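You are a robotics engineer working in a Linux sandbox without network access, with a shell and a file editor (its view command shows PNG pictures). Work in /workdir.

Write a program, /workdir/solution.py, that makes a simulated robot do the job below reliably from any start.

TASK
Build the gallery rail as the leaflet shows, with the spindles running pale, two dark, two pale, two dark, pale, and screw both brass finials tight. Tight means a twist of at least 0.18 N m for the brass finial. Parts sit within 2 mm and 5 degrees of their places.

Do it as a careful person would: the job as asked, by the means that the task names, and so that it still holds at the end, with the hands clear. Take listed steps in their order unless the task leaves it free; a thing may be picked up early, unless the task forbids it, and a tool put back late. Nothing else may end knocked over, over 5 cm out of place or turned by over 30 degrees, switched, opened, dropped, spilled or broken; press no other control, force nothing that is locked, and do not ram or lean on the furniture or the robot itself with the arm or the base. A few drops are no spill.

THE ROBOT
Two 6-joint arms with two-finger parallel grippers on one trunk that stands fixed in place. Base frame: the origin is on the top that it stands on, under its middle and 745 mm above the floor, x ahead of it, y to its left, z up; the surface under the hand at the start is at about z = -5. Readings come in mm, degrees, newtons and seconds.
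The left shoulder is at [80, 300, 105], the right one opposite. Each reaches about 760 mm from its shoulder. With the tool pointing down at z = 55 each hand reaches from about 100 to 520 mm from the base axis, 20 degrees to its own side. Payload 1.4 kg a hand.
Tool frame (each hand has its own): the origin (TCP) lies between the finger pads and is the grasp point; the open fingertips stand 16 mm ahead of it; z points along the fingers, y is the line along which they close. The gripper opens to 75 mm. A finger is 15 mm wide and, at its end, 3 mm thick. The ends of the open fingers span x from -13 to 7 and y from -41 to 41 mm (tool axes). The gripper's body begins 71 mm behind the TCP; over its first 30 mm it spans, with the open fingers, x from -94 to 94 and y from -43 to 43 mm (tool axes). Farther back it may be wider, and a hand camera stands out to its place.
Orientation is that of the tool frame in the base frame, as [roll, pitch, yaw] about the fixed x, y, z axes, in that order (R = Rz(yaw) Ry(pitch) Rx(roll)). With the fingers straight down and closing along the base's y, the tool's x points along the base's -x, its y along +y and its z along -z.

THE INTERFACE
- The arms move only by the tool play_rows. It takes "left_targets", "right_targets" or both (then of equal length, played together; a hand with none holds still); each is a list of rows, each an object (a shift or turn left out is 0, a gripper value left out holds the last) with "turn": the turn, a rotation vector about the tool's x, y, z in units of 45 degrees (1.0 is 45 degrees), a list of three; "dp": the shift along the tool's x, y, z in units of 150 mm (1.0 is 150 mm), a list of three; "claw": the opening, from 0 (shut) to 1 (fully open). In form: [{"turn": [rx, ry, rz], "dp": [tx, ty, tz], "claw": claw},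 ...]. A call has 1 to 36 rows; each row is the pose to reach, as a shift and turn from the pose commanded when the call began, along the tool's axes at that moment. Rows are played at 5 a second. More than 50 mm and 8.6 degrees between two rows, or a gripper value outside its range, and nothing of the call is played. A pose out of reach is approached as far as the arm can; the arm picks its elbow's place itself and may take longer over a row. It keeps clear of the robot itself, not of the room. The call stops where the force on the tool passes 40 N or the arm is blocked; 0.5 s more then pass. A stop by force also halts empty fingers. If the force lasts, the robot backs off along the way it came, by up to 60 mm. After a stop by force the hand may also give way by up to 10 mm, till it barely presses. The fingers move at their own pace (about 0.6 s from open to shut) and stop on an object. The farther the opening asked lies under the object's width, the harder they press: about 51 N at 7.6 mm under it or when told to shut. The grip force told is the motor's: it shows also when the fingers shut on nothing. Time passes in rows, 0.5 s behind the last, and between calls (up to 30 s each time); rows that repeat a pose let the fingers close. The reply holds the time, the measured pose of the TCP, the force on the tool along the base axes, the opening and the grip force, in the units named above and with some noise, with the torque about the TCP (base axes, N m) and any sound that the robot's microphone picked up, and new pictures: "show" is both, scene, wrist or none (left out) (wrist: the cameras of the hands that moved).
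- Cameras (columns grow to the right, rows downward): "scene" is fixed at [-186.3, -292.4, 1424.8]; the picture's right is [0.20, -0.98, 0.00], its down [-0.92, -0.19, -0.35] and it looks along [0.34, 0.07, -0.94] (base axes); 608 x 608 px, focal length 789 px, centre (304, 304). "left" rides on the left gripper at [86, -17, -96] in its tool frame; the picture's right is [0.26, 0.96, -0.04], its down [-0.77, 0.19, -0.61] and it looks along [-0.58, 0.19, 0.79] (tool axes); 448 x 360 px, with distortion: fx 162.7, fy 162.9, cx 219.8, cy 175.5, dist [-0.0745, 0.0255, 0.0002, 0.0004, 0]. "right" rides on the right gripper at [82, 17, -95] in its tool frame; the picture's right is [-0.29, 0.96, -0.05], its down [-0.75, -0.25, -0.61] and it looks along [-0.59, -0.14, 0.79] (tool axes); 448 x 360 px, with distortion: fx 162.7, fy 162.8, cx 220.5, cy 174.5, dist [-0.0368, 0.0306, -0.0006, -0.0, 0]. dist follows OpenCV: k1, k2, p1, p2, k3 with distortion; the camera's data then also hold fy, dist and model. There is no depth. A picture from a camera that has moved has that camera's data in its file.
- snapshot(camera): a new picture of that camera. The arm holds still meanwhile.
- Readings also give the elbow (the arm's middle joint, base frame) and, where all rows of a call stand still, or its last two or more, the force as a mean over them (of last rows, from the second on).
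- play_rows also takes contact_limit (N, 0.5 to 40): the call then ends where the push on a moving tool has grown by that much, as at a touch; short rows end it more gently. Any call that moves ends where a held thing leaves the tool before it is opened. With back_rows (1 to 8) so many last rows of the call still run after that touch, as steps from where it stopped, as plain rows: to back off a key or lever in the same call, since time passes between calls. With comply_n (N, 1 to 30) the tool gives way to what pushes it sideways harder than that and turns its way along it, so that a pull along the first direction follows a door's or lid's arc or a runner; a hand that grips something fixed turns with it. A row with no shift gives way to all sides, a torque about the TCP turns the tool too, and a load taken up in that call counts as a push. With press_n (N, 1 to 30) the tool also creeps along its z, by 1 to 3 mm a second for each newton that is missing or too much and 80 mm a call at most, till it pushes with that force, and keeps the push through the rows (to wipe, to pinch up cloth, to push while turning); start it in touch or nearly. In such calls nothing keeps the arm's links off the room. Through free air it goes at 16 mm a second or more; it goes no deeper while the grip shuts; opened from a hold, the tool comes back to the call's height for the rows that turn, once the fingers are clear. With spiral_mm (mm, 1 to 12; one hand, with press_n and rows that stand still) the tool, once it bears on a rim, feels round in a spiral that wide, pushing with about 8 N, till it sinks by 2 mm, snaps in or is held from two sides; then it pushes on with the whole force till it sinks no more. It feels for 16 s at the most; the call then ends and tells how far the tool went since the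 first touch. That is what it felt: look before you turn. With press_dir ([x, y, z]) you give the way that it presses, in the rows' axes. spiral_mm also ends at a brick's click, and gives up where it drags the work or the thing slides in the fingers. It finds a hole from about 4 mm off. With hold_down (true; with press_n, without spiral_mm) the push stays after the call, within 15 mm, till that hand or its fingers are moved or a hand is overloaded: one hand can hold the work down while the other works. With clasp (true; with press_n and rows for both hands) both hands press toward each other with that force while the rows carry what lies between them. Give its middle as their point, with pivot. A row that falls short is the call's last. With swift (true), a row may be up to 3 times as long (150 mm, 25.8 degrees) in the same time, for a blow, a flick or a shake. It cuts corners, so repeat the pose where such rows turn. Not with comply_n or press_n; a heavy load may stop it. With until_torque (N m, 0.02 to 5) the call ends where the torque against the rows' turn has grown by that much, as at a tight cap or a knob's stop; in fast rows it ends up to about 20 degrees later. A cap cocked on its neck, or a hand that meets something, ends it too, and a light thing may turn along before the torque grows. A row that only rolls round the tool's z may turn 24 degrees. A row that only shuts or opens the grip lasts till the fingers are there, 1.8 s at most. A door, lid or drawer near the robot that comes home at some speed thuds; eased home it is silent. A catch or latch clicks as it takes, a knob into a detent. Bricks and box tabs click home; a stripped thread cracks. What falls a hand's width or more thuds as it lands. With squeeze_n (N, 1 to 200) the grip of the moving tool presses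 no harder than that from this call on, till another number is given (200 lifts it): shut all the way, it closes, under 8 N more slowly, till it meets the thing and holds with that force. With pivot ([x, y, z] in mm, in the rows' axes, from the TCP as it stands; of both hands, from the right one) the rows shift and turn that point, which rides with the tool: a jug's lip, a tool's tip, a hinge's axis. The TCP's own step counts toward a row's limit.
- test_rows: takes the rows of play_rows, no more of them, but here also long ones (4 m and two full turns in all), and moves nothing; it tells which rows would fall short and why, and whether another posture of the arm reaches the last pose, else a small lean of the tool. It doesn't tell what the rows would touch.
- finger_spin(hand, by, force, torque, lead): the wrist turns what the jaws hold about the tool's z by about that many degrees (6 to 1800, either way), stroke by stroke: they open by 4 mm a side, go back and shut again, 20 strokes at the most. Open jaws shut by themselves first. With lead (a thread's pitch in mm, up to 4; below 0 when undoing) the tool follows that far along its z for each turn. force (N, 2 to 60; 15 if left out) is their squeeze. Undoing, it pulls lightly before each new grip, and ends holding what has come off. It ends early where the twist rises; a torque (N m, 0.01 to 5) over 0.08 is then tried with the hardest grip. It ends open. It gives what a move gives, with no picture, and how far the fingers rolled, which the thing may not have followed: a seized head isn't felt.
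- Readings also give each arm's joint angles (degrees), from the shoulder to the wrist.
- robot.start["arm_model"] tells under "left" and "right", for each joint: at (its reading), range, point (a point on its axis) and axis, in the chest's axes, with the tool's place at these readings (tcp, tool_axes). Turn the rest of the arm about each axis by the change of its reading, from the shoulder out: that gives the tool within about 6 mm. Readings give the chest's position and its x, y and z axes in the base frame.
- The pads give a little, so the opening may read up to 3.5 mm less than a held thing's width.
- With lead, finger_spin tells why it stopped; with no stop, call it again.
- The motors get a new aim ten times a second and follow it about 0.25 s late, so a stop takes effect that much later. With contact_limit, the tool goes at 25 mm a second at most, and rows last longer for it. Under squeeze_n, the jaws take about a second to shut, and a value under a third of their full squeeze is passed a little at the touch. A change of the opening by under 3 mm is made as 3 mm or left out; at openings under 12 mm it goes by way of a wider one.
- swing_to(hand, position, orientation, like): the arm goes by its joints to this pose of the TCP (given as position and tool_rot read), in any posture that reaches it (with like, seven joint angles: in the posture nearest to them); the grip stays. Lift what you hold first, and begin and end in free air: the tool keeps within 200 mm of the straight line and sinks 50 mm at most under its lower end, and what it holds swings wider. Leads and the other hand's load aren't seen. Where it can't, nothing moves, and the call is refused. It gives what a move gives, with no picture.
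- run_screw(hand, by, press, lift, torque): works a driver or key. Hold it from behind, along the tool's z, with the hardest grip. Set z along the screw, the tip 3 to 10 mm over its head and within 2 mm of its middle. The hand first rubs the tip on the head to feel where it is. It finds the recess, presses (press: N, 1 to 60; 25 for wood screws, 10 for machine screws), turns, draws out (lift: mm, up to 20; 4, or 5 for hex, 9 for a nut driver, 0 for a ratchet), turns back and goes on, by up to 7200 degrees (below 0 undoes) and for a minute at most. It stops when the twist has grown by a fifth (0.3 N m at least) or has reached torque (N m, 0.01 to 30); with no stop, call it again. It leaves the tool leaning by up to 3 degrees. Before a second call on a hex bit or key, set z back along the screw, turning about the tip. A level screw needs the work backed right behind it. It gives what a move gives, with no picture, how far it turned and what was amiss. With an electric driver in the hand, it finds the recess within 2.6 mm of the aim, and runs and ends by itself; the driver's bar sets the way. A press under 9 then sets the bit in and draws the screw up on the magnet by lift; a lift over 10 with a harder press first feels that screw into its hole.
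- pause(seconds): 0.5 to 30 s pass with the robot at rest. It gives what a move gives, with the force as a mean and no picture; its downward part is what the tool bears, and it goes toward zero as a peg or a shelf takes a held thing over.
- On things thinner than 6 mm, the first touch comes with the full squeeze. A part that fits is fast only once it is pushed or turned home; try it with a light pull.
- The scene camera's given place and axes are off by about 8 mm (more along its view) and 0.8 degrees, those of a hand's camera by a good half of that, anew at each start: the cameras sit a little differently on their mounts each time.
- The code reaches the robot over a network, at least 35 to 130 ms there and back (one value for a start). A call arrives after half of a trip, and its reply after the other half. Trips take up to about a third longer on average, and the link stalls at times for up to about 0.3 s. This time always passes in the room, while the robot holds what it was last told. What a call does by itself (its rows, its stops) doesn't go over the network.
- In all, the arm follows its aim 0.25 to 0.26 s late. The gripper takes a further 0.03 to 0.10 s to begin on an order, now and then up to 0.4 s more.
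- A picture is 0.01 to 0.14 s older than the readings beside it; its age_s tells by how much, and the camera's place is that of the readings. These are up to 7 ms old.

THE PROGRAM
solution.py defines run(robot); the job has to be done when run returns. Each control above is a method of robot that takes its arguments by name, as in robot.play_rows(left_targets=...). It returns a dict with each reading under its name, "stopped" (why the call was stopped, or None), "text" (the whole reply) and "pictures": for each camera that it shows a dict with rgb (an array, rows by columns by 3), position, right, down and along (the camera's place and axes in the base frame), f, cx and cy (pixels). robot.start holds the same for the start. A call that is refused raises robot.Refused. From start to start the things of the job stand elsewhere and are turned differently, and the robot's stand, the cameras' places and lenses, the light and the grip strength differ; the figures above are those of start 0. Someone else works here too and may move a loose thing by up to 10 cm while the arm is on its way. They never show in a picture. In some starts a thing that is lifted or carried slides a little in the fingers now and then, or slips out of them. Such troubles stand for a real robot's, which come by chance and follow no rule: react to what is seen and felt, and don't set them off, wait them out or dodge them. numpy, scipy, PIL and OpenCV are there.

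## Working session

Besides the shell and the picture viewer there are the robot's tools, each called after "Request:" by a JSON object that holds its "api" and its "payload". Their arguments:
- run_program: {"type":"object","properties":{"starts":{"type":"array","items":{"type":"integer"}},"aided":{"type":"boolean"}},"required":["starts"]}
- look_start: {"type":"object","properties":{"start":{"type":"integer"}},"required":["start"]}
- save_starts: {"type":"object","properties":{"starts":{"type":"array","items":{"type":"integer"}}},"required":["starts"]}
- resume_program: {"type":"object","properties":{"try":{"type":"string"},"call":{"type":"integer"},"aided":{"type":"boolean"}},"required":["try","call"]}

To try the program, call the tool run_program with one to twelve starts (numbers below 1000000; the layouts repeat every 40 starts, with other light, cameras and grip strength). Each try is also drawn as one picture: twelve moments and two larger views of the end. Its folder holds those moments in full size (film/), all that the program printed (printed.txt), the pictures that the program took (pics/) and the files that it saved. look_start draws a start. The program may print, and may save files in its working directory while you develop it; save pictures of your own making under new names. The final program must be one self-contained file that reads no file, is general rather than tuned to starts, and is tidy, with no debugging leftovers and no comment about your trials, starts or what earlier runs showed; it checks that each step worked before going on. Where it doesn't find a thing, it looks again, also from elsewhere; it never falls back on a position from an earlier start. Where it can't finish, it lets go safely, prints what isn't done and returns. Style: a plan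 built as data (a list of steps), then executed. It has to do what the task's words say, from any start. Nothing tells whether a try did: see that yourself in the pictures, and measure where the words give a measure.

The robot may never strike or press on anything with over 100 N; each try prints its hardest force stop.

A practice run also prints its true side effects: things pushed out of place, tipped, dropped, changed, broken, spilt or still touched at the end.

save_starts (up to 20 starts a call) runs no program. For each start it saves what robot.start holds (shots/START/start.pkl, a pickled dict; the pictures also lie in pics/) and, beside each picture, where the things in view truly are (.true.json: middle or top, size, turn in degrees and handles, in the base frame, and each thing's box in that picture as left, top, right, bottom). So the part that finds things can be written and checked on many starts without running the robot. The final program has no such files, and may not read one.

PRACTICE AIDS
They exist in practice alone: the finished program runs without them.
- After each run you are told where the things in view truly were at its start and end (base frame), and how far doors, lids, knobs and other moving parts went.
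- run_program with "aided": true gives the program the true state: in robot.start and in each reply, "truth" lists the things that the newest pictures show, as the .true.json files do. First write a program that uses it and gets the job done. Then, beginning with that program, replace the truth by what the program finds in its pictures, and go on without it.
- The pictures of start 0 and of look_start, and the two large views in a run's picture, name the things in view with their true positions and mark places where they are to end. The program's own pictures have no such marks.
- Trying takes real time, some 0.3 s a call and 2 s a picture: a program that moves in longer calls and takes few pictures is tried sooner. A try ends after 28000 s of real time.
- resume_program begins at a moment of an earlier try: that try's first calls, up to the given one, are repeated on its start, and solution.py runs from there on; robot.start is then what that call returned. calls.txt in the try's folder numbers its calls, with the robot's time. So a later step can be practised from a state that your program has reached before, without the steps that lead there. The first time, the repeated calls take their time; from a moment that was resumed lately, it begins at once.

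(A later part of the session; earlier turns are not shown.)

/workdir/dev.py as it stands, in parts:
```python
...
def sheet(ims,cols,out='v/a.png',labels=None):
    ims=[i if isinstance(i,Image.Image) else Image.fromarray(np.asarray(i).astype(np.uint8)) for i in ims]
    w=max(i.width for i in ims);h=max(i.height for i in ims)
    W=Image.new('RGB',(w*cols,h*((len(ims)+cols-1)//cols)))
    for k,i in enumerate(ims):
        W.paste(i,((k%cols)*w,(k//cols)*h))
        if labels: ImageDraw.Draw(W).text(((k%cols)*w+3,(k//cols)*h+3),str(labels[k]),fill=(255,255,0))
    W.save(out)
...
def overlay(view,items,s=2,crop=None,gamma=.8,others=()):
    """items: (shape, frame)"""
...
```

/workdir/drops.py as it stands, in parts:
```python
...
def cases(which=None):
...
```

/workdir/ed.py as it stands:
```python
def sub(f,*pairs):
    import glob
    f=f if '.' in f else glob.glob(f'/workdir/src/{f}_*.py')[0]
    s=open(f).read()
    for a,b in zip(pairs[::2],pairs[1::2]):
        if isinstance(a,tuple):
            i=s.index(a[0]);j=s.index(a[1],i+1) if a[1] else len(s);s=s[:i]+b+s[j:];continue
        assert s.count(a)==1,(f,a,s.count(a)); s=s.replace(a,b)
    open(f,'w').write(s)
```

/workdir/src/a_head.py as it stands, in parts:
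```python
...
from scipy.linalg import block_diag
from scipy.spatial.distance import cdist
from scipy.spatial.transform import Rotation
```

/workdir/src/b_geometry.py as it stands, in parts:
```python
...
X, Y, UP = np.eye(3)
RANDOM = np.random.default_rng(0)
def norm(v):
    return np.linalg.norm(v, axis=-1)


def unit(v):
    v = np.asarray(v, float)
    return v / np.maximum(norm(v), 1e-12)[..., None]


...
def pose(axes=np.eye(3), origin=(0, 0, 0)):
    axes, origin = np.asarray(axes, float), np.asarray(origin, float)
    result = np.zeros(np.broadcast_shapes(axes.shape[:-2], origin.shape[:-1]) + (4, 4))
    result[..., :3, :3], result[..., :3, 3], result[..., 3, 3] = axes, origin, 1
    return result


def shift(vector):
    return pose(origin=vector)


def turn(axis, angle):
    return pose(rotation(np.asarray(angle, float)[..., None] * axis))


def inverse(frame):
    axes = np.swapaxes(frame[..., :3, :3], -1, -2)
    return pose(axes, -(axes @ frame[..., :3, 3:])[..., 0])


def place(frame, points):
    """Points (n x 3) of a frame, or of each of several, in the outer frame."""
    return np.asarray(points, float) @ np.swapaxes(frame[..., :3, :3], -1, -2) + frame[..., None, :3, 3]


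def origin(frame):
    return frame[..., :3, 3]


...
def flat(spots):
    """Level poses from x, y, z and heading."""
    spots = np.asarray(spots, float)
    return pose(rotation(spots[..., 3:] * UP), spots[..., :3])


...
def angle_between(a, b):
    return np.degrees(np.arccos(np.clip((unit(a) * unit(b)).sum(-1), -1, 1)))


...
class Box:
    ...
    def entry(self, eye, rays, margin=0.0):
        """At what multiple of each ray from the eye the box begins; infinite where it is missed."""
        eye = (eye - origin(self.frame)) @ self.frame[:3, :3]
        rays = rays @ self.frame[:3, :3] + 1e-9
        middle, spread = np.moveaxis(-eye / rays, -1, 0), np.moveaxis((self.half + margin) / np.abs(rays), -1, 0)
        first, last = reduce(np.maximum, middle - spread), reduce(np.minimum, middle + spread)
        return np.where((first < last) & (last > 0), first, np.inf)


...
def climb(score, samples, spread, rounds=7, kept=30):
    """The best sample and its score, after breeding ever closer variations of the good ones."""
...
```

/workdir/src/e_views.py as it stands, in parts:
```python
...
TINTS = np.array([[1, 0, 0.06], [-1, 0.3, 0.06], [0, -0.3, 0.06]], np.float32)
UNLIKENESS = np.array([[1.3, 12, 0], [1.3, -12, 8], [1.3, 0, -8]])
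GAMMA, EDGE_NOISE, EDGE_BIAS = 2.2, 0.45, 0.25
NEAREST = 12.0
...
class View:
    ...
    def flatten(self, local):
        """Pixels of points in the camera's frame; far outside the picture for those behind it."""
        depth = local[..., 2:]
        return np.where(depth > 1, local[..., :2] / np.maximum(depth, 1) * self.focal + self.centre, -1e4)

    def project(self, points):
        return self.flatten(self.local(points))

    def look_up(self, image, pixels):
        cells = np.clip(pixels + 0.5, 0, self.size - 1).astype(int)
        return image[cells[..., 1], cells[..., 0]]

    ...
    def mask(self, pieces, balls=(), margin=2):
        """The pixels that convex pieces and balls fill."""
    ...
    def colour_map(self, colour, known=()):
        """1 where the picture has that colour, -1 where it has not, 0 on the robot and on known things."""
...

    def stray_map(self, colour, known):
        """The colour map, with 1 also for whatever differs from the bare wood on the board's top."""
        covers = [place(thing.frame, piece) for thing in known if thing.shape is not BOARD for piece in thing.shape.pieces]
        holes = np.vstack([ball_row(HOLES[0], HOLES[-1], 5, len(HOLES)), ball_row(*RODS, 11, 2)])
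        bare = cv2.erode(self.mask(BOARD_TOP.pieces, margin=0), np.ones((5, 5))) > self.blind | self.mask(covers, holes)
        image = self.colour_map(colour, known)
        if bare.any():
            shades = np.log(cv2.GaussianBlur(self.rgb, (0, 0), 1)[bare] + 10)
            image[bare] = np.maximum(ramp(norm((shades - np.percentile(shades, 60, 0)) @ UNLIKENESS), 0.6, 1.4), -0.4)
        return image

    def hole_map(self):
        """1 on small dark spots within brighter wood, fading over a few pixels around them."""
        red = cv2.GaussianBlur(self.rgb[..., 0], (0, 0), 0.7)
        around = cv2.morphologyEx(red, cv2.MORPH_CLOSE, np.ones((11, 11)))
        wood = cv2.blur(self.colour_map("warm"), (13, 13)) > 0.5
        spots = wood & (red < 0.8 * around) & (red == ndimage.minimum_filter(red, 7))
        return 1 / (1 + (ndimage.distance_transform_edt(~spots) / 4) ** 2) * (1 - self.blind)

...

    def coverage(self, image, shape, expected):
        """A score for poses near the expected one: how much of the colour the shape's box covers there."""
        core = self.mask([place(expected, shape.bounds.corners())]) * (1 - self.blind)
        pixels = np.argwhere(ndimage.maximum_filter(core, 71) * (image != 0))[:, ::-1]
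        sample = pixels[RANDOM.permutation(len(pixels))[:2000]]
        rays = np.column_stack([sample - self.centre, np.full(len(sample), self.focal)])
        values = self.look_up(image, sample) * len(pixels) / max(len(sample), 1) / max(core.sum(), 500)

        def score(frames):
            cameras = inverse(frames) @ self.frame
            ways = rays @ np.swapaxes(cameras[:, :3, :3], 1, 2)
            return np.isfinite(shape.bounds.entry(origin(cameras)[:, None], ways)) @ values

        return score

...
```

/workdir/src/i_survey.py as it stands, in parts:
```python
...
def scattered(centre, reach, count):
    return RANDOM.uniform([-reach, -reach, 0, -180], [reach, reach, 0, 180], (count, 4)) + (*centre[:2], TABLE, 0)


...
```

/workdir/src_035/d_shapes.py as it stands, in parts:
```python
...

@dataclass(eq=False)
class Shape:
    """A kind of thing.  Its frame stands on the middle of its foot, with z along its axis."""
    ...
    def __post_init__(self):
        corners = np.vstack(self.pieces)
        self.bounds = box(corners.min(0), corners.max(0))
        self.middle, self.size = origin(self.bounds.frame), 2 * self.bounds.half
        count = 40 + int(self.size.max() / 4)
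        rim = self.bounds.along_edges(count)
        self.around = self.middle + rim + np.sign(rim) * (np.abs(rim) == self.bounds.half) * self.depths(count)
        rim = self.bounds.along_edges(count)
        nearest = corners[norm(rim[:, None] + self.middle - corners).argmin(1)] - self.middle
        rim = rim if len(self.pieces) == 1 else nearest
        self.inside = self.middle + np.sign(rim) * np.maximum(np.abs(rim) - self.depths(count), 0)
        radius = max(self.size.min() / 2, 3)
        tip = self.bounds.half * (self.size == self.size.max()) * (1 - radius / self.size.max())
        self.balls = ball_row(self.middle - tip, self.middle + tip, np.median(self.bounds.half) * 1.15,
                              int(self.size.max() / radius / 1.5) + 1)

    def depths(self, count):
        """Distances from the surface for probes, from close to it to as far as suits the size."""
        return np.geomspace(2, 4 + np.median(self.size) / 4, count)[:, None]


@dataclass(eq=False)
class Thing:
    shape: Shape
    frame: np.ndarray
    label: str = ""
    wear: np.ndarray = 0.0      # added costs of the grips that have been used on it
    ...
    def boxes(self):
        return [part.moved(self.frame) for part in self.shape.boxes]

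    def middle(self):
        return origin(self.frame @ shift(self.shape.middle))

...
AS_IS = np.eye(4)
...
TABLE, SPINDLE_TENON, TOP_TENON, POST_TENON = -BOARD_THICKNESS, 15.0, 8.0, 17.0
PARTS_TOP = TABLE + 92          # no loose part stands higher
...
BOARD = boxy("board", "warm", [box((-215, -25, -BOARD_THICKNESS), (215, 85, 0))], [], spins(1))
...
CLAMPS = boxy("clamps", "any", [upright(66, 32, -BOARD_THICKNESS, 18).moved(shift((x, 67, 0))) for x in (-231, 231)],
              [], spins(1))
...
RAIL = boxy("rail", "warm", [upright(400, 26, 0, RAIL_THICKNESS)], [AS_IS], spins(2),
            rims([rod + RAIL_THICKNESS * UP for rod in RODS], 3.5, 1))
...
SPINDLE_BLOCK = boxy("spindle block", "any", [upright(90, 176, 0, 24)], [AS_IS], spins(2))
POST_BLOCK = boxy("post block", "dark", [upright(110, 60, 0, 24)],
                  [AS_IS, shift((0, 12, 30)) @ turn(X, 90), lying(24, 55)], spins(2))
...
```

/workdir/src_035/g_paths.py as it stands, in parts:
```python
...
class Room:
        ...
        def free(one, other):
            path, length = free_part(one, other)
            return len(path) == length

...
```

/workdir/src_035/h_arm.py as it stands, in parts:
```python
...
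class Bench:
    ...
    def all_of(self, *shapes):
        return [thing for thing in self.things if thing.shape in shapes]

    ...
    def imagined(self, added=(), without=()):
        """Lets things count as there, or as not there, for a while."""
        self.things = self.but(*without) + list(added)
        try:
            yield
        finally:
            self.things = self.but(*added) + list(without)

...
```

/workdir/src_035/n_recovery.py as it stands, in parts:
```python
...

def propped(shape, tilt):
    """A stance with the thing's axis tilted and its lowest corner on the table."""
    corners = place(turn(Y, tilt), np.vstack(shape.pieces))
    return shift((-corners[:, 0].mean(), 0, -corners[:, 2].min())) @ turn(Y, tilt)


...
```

View /workdir/v/a.png

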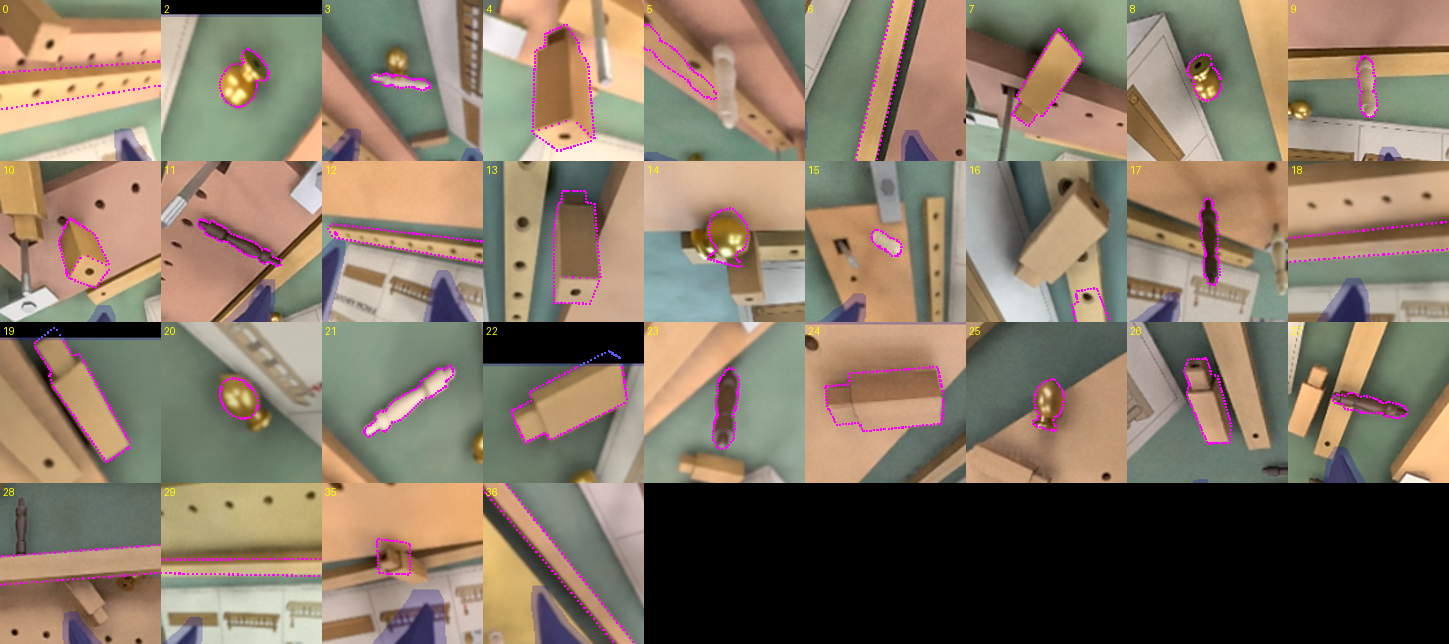

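```bash
cd /workdir && cat > /tmp/e1.py <<'EOF'
from ed import sub
sub('e',('    def stray_map(','    def hole_map'),'''    def edge_map(self, known):
        """For each pixel, the doubled direction across an edge that no known thing explains; up to 1 long."""
        down, right = np.gradient(np.log(cv2.GaussianBlur(self.rgb, (0, 0), 0.8) + 10) @ SHADES, axis=(0, 1))
        ways = np.stack([(right ** 2 - down ** 2).sum(-1), (2 * right * down).sum(-1)], -1)
        levels = norm(ways) + ndimage.maximum_filter(norm(ways), 5) / 2 + FAINT_EDGE ** 2
        explained = self.mask([place(thing.frame, piece) for thing in known for piece in thing.shape.busy_parts()])
        return np.float32(1.5 * ways * ((1 - (self.blind | explained)) / levels)[..., None])

''','''UNLIKENESS = np.array([[1.3, 12, 0], [1.3, -12, 8], [1.3, 0, -8]])
GAMMA, EDGE_NOISE, EDGE_BIAS = 2.2, 0.45, 0.25''','''SHADES = np.array([[0.33, 1.5, 0], [0.33, -1.5, 1], [0.33, 0, -1]], np.float32)
GAMMA, EDGE_NOISE, EDGE_BIAS, FAINT_EDGE = 2.2, 0.45, 0.25, 0.02''',
'''    def coverage(self''','''    def likeness(self, image, shape, frames):
        """What share of the shape's edges the edge map shows at each pose."""
        points, ways, *faces = shape.creases
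        between = inverse(self.frame) @ frames
        one, other = (origin(inverse(between)) @ face.T > (points * face).sum(-1) for face in faces)
        shown = (one != other) | one & (angle_between(*faces) > 80)
        pixels, ahead = (self.flatten(place(between, each)[shown]) for each in (points, points + ways))
        (right, down), (plus, cross) = unit(ahead - pixels).T, self.look_up(image, pixels).T
        agreement = np.minimum(plus * (down ** 2 - right ** 2) - 2 * cross * right * down, 1)
        totals, counts = (np.bincount(np.nonzero(shown)[0], each, len(frames))
                          for each in (agreement, 1 - self.look_up(self.blind, pixels) / 2))
        return totals / np.maximum(counts, 1)

    def coverage(self''')
sub('a','from scipy.spatial.distance','from scipy.spatial import ConvexHull\nfrom scipy.spatial.distance')
sub('d','''                              int(self.size.max() / radius / 1.5) + 1)
''','''                              int(self.size.max() / radius / 1.5) + 1)
        self.creases = creases(self.pieces, rounded=len(self.pieces[0]) > 8)
''','''        return np.geomspace(2, 4 + np.median(self.size) / 4, count)[:, None]
''','''        return np.geomspace(2, 4 + np.median(self.size) / 4, count)[:, None]

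    def busy_parts(self):
        """Convex pieces that cover the edges which it shows; of large things, the faces stay free."""
        if self.size.max() < 150 or len(self.pieces) > 1:
            return self.pieces
        return [self.pieces[0][[corner, corner | bit, corner]] for corner in range(8) for bit in (1, 2, 4) if not corner & bit]
''','''@dataclass(eq=False)
class Shape:''','''def creases(pieces, rounded):
    """Points strewn along the pieces' edges, the edges' directions, and the normals of the two faces at each."""
    edges = []
    for hull, corner in itertools.product(map(ConvexHull, pieces), range(3)):
        start, end = (hull.points[hull.simplices[:, corner - back]] for back in (1, 2))
        edges.append([start, end - start, hull.equations[:, :3], hull.equations[hull.neighbors[:, corner], :3]])
    starts, ways, one, other = np.concatenate(edges, 1)
    lengths = np.cumsum((np.abs(ways[:, 2]) if rounded else norm(ways)) * (angle_between(one, other) > 1))
    numbers = np.arange(400 if rounded else 80) + 0.5
    chosen = np.searchsorted(lengths, numbers / len(numbers) * lengths[-1])
    return starts[chosen] + ways[chosen] * (numbers[:, None] * 0.618 % 1), unit(ways[chosen]), one[chosen], other[chosen]


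@dataclass(eq=False)
class Shape:''')
sub('n','def propped(','''def dropped(bench, shape, frames):
    """The poses in which the shape, lowered from above these, first meets the table or a large flat thing."""
    points = place(frames, shape.creases[0][::len(shape.creases[0]) // 80])
    ground = np.full(points.shape[:-1], TABLE)
    for thing in bench.all_of(BOARD, CLAMPS, RAIL, SPINDLE_BLOCK, POST_BLOCK):
        for part in thing.boxes() if thing.middle()[2] < PARTS_TOP / 2 else []:
            ground = np.maximum(ground, PARTS_TOP - part.entry(points * (1, 1, 0) + PARTS_TOP * UP, -UP))
    return shift((ground - points[..., 2]).max(-1)[..., None] * UP) @ frames


def stray_pose(bench, views, shape, centre, reach):
    """How well the views show the shape near a point, on whatever it rests and however it leans, and in which pose."""
    colours = [view.colour_map(shape.colour, bench.things) for view in views]
    edges = [view.edge_map(bench.things) for view in views]
    coarse, fine = ([cv2.GaussianBlur(image, (0, 0), blur) * np.hypot(blur, 1) for image in edges] for blur in (3, 1.2))
    level, *others = (AS_IS, turn(X, 90)) if shape is RAIL else (turn(Y, 90), AS_IS, turn(X, 180))
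    found, swing = [], 1200 / shape.size.max()
    for stance, lean in [(level, 1), (level, 1), (level, 0)] + [(stance, 0) for stance in others]:
        def frames(samples):
            tilts = turn(Y, samples[..., 4]) @ turn(X, samples[..., 5])
            return dropped(bench, shape, flat(samples[..., :4]) @ tilts @ stance @ shift(-shape.middle))

        def score(samples, images, colour_weight):
            poses = frames(samples)
            return np.mean([view.likeness(image, shape, poses)
                            + colour_weight * view.look_up(colour, view.project(place(poses, shape.inside[:16]))).mean(-1)
                            for view, image, colour in zip(views, images, colours)], 0)

        spread, spots = np.array([5, 5, 0, swing, lean * swing / 2, lean * 10]), scattered(centre, reach, 60 * reach)
        samples = np.column_stack([spots, RANDOM.normal(size=(len(spots), 2)) * spread[4:] * (2.5, 1.5)])
        sample, _ = climb(lambda each: score(each, coarse, 0.25), samples, spread, rounds=6, kept=50)
        samples = sample + RANDOM.normal(size=(1000, 6)) * spread * 0.7
        samples[:, :3] += RANDOM.normal(size=(1000, 1)) * flat(sample[:4])[:3, 0] * shape.size.max() / 12
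        samples[::2, 3] += 180
        sample, merit = climb(lambda each: score(each, fine, 0.1), samples, spread / 2)
        found.append((merit - 0.06 * lean, frames(sample)))
    return max(found, key=lambda each: each[0])


def propped(''')
EOF
PYTHONPATH=/workdir python /tmp/e1.py && sed -i 's/        middle, spread = np.moveaxis(-eye \/ rays, -1, 0), np.moveaxis((self.half + margin) \/ np.abs(rays), -1, 0)/        middle, spread = -eye \/ rays, (self.half + margin) \/ np.abs(rays)/; s/        first, last = reduce(np.maximum, middle - spread), reduce(np.minimum, middle + spread)/        first = reduce(np.maximum, np.moveaxis(middle - spread, -1, 0))\n        last = reduce(np.minimum, np.moveaxis(middle + spread, -1, 0))/' src/b_geometry.py && python build.py && cat > t19.py <<'EOF'
from drops import *
ims=[];lab=[]
for k,name,b,t,V,c in cases(list(map(int,sys.argv[1:]))):
    if not c: continue
    t0=time.time();s,F=stray_pose(b,V[-3:],t.shape,c[0]+RANDOM.normal(size=3)*10,40);m=place(F,[t.shape.middle])[0];t1=time.time()-t0
    s2,F2=stray_pose(b,V[:2],t.shape,t.middle(),180);m2=place(F2,[t.shape.middle])[0]
    with b.imagined(added=[Thing(t.shape,F)]): s3,_=stray_pose(b,V[-3:],t.shape,c[0]-np.sign(c[0][0])*X*(100 if t.shape is not RAIL else 0)-Y*(t.shape is RAIL)*90,40)
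    print(k,t.shape.name,f'{s:.2f}',(m-c[0]).round(),round(angle_between(F[:3,2],UP)),c[1],f'| wide {s2:.2f} {norm(m2-c[0]):.0f} | false {s3:.2f} {t1:.0f}s {time.time()-t0:.0f}s',flush=True)
    ims.append(overlay(V[-1],[(t.shape,F)],1.3,(c[0],62)));lab.append(k)
sheet(ims,9,labels=lab)
EOF
(python t19.py $(seq 0 17) > /tmp/o1 2>&1 &  python t19.py $(seq 18 36) > /tmp/o2 2>&1; wait); cat /tmp/o1 /tmp/o2 | sed -E 's/ +/ /g'
```

```text
2476 lines
0 rail 0.76 [-1. 1. -0.] 0 180 | wide 0.80 1 | false 0.27 2s 7s
2 finial 0.95 [-3. 0. -1.] 90 90 | wide 0.47 17 | false 0.19 5s 20s
3 spindle 0.80 [-1. -1. -1.] 90 91 | wide 0.50 198 | false 0.80 7s 26s
4 post 0.49 [ 0. 2. -1.] 0 0 | wide 0.62 108 | false 0.16 4s 11s
5 spindle 0.45 [-1. -0. -0.] 0 0 | wide 0.47 253 | false 0.36 4s 20s
6 rail 1.07 [2. 3. 0.] 0 0 | wide 0.70 12 | false 0.16 3s 9s
7 post 0.46 [ 2. 4. -1.] 125 125 | wide 0.61 5 | false 0.21 3s 8s
8 finial 0.65 [-0. 0. 6.] 51 90 | wide 0.68 5 | false 0.46 6s 23s
9 spindle 0.43 [ 2. 32. -17.] 180 0 | wide 0.48 120 | false 0.39 6s 20s
10 post 0.53 [ 4. 6. -1.] 0 0 | wide 0.44 6 | false 0.14 3s 12s
11 spindle 0.56 [ 4. 3. -1.] 90 91 | wide 0.34 226 | false 0.31 5s 18s
12 rail 0.99 [-0. -5. 0.] 0 180 | wide 0.94 5 | false 0.22 2s 7s
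13 post 0.51 [-0. -5. 0.] 0 0 | wide 0.49 6 | false 0.34 3s 8s
14 finial 0.40 [ 0. -28. 6.] 180 90 | wide 0.53 128 | false 0.42 3s 11s
15 spindle 0.36 [-1. -3. 0.] 180 0 | wide 0.51 1 | false 0.12 3s 12s
16 post 0.36 [-1. 45. -6.] 69 90 | wide 0.36 240 | false 0.34 2s 8s
17 spindle 0.45 [-1. -3. 0.] 180 0 | wide 0.45 2 | false 0.21 3s 12s
18 rail 0.56 [-13. -0. -0.] 5 1 | wide 0.57 39 | false 0.38 2s 7s
19 post 0.67 [1. 3. 0.] 90 90 | wide 0.71 2 | false 0.20 4s 12s
20 finial 0.67 [-0. -0. 5.] 0 90 | wide 0.38 203 | false 0.29 7s 23s
21 spindle 0.95 [-1. 1. 1.] 93 91 | wide 0.94 3 | false 0.48 8s 22s
22 post 0.76 [-0. 2. 0.] 90 90 | wide 0.69 2 | false 0.23 3s 11s
23 spindle 0.69 [ 0. 1. -0.] 0 0 | wide 0.69 1 | false 0.25 8s 20s
24 post 0.48 [-1. -0. -0.] 90 90 | wide 0.18 136 | false 0.04 2s 8s
25 finial 0.58 [ 1. -0. 0.] 90 90 | wide 0.60 0 | false 0.30 6s 23s
26 post 0.82 [-1. -0. -0.] 90 90 | wide 0.46 1 | false 0.13 3s 11s
27 spindle 0.48 [-0. -0. 4.] 116 71 | wide 0.46 11 | false 0.38 7s 20s
28 rail 0.56 [-1. 2. -6.] 0 2 | wide 0.65 17 | false 0.42 3s 9s
29 rail 0.65 [ 2. 22. -10.] 43 1 | wide 0.62 19 | false 0.35 3s 9s
35 post 0.20 [-22. -42. 23.] 52 101 | wide 0.44 153 | false 0.35 2s 7s
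36 rail 1.04 [ 1. -5. 0.] 90 90 | wide 1.02 4 | false 0.25 2s 7s
```

```bash
cd /workdir && ls && wc -l src/*.py && cat src/a_head.py src/b_geometry.py
```

```text
build.py
cal1.pkl
cal1.py
cal2.pkl
cal2.py
cal3.py
cal4.py
cal5.py
db.pkl
db0.pkl
dev.py
drops.pkl
drops.py
ed.py
exp
fin.pkl
fin1.py
fin2.py
fin3.py
fin4.py
fin5.py
fin_res.pkl
lint.py
lst.py
mkdb.py
mkdb2.py
mkfits.py
mkresume.py
pics
plantest.py
replay.py
rod1.py
runs
rv.py
rv2.py
seated.pkl
sh1.py
shim.py
shots
sm
solution.py
src
src_026
src_035
st.py
start0
t.py
t10.py
t11.py
t12.py
t13.py
t14.py
t15.py
t16.py
t17.py
t18.py
t19.py
t2.py
t3.py
t4.py
t5.py
t6.py
t7.py
t8.py
t9.py
tl.py
tr
v
    20 src/a_head.py
   153 src/b_geometry.py
   117 src/c_kinematics.py
    33 src/cam0.py
   158 src/d_shapes.py
   304 src/e_views.py
   111 src/f_calibration.py
    30 src/fit0.py
    95 src/g_paths.py
   270 src/h_arm.py
   292 src/i_survey.py
   198 src/j_routes.py
   145 src/k_sight.py
    34 src/kin0.py
   178 src/l_skills.py
   105 src/m_screwing.py
   117 src/n_recovery.py
   124 src/o_plan.py
  2484 total
"""Builds the gallery rail with two arms.

The clamped board is the reference for everything: each hand picture that shows it refines a
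model of the arms' errors, and every part is found by fitting its known shape to pictures, both
where it lies and while it is held.  Lengths are in mm, angles in degrees, poses are 4 x 4.
"""
import itertools
from contextlib import contextmanager, suppress
from dataclasses import dataclass, replace
from functools import lru_cache, reduce
from typing import Callable

import cv2
import numpy as np
from scipy import ndimage
from scipy.linalg import block_diag
from scipy.spatial import ConvexHull
from scipy.spatial.distance import cdist
from scipy.spatial.transform import Rotation


# ----------------------------------------------------------------------------- geometry

X, Y, UP = np.eye(3)
RANDOM = np.random.default_rng(0)


def norm(v):
    return np.linalg.norm(v, axis=-1)


def unit(v):
    v = np.asarray(v, float)
    return v / np.maximum(norm(v), 1e-12)[..., None]


def rotation(vector):
    """Rotation matrices from rotation vectors in degrees."""
    vector = np.radians(np.asarray(vector, float))
    return Rotation.from_rotvec(vector.reshape(-1, 3)).as_matrix().reshape(vector.shape + (3,))


def rotation_vector(matrix):
    matrix = np.asarray(matrix)[..., :3, :3]
    vector = Rotation.from_matrix(matrix.reshape(-1, 3, 3)).as_rotvec(degrees=True)
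    return vector.reshape(matrix.shape[:-1])


def pose(axes=np.eye(3), origin=(0, 0, 0)):
    axes, origin = np.asarray(axes, float), np.asarray(origin, float)
    result = np.zeros(np.broadcast_shapes(axes.shape[:-2], origin.shape[:-1]) + (4, 4))
    result[..., :3, :3], result[..., :3, 3], result[..., 3, 3] = axes, origin, 1
    return result


def shift(vector):
    return pose(origin=vector)


def turn(axis, angle):
    return pose(rotation(np.asarray(angle, float)[..., None] * axis))


def inverse(frame):
    axes = np.swapaxes(frame[..., :3, :3], -1, -2)
    return pose(axes, -(axes @ frame[..., :3, 3:])[..., 0])


def place(frame, points):
    """Points (n x 3) of a frame, or of each of several, in the outer frame."""
    return np.asarray(points, float) @ np.swapaxes(frame[..., :3, :3], -1, -2) + frame[..., None, :3, 3]


def origin(frame):
    return frame[..., :3, 3]


def nudged(frame, step):
    """The frame after a small turn and shift (six numbers) along its own axes."""
    return frame @ pose(rotation(step[..., :3]), step[..., 3:])


def difference(start, end):
    """The step that nudges one frame into another."""
    between = inverse(start) @ end
    return np.concatenate([rotation_vector(between), origin(between)], -1)


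def blend(start, end, fractions):
    """Poses on the straight way between two poses."""
    fractions = np.asarray(fractions, float)[:, None]
    step = difference(start, end)
    return nudged(start, fractions * step)


def flat(spots):
    """Level poses from x, y, z and heading."""
    spots = np.asarray(spots, float)
    return pose(rotation(spots[..., 3:] * UP), spots[..., :3])


def heading(frame):
    return np.degrees(np.arctan2(frame[..., 1, 0], frame[..., 0, 0]))


def angle_between(a, b):
    return np.degrees(np.arccos(np.clip((unit(a) * unit(b)).sum(-1), -1, 1)))


def grid(*axes):
    return np.array(list(itertools.product(*axes)), float)


@dataclass
class Box:
    frame: np.ndarray
    half: np.ndarray

    def moved(self, frame):
        return Box(frame @ self.frame, self.half)

    def corners(self):
        return place(self.frame, grid((-1, 1), (-1, 1), (-1, 1)) * self.half)

    def along_edges(self, count):
        """Points strewn along the twelve edges, from the middle and along the box's own axes."""
        steps = (np.arange(count)[:, None] + 0.5) * (0.8192, 0.6710, 0.5497, 0.4142) % 1
        free = np.searchsorted(np.cumsum(self.half ** 0.7) / (self.half ** 0.7).sum(), steps[:, 3])
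        return self.half * np.where(np.eye(3)[free], 2 * steps[:, :3] - 1, np.sign(steps[:, :3] - 0.5))

    def distance(self, points):
        beyond = np.abs((points - origin(self.frame)) @ self.frame[:3, :3]) - self.half
        return norm(np.maximum(beyond, 0)) + np.minimum(beyond.max(-1), 0)

    def entry(self, eye, rays, margin=0.0):
        """At what multiple of each ray from the eye the box begins; infinite where it is missed."""
        eye = (eye - origin(self.frame)) @ self.frame[:3, :3]
        rays = rays @ self.frame[:3, :3] + 1e-9
        middle, spread = -eye / rays, (self.half + margin) / np.abs(rays)
        first = reduce(np.maximum, np.moveaxis(middle - spread, -1, 0))
        last = reduce(np.minimum, np.moveaxis(middle + spread, -1, 0))
        return np.where((first < last) & (last > 0), first, np.inf)


def box(low, high):
    low, high = np.array(low, float), np.array(high, float)
    return Box(shift((low + high) / 2), (high - low) / 2)


def ball_row(start, end, radius, count):
    """Balls (x, y, z, radius) in a row."""
    return np.column_stack([np.linspace(start, end, count), np.full(count, radius)])


def move_balls(frame, balls):
    centres = place(frame, balls[:, :3])
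    return np.concatenate([centres, np.broadcast_to(balls[:, 3:], centres.shape[:-1] + (1,))], -1)


def best_of(score, samples, count):
    """The samples that score highest; they are scored in batches, to spare memory."""
    scores = np.concatenate([score(batch) for batch in np.array_split(samples, len(samples) // 1000 + 1)])
    return samples[np.argsort(-scores)[:count]]


def climb(score, samples, spread, rounds=7, kept=30):
    """The best sample and its score, after breeding ever closer variations of the good ones."""
    for number in range(rounds):
        best = best_of(score, samples, kept)
        noise = RANDOM.normal(size=(12,) + best.shape) * spread * 0.7 ** number
        samples = np.vstack([best, *(best + noise)])
    scores = score(samples)
    return samples[scores.argmax()], scores.max()
```

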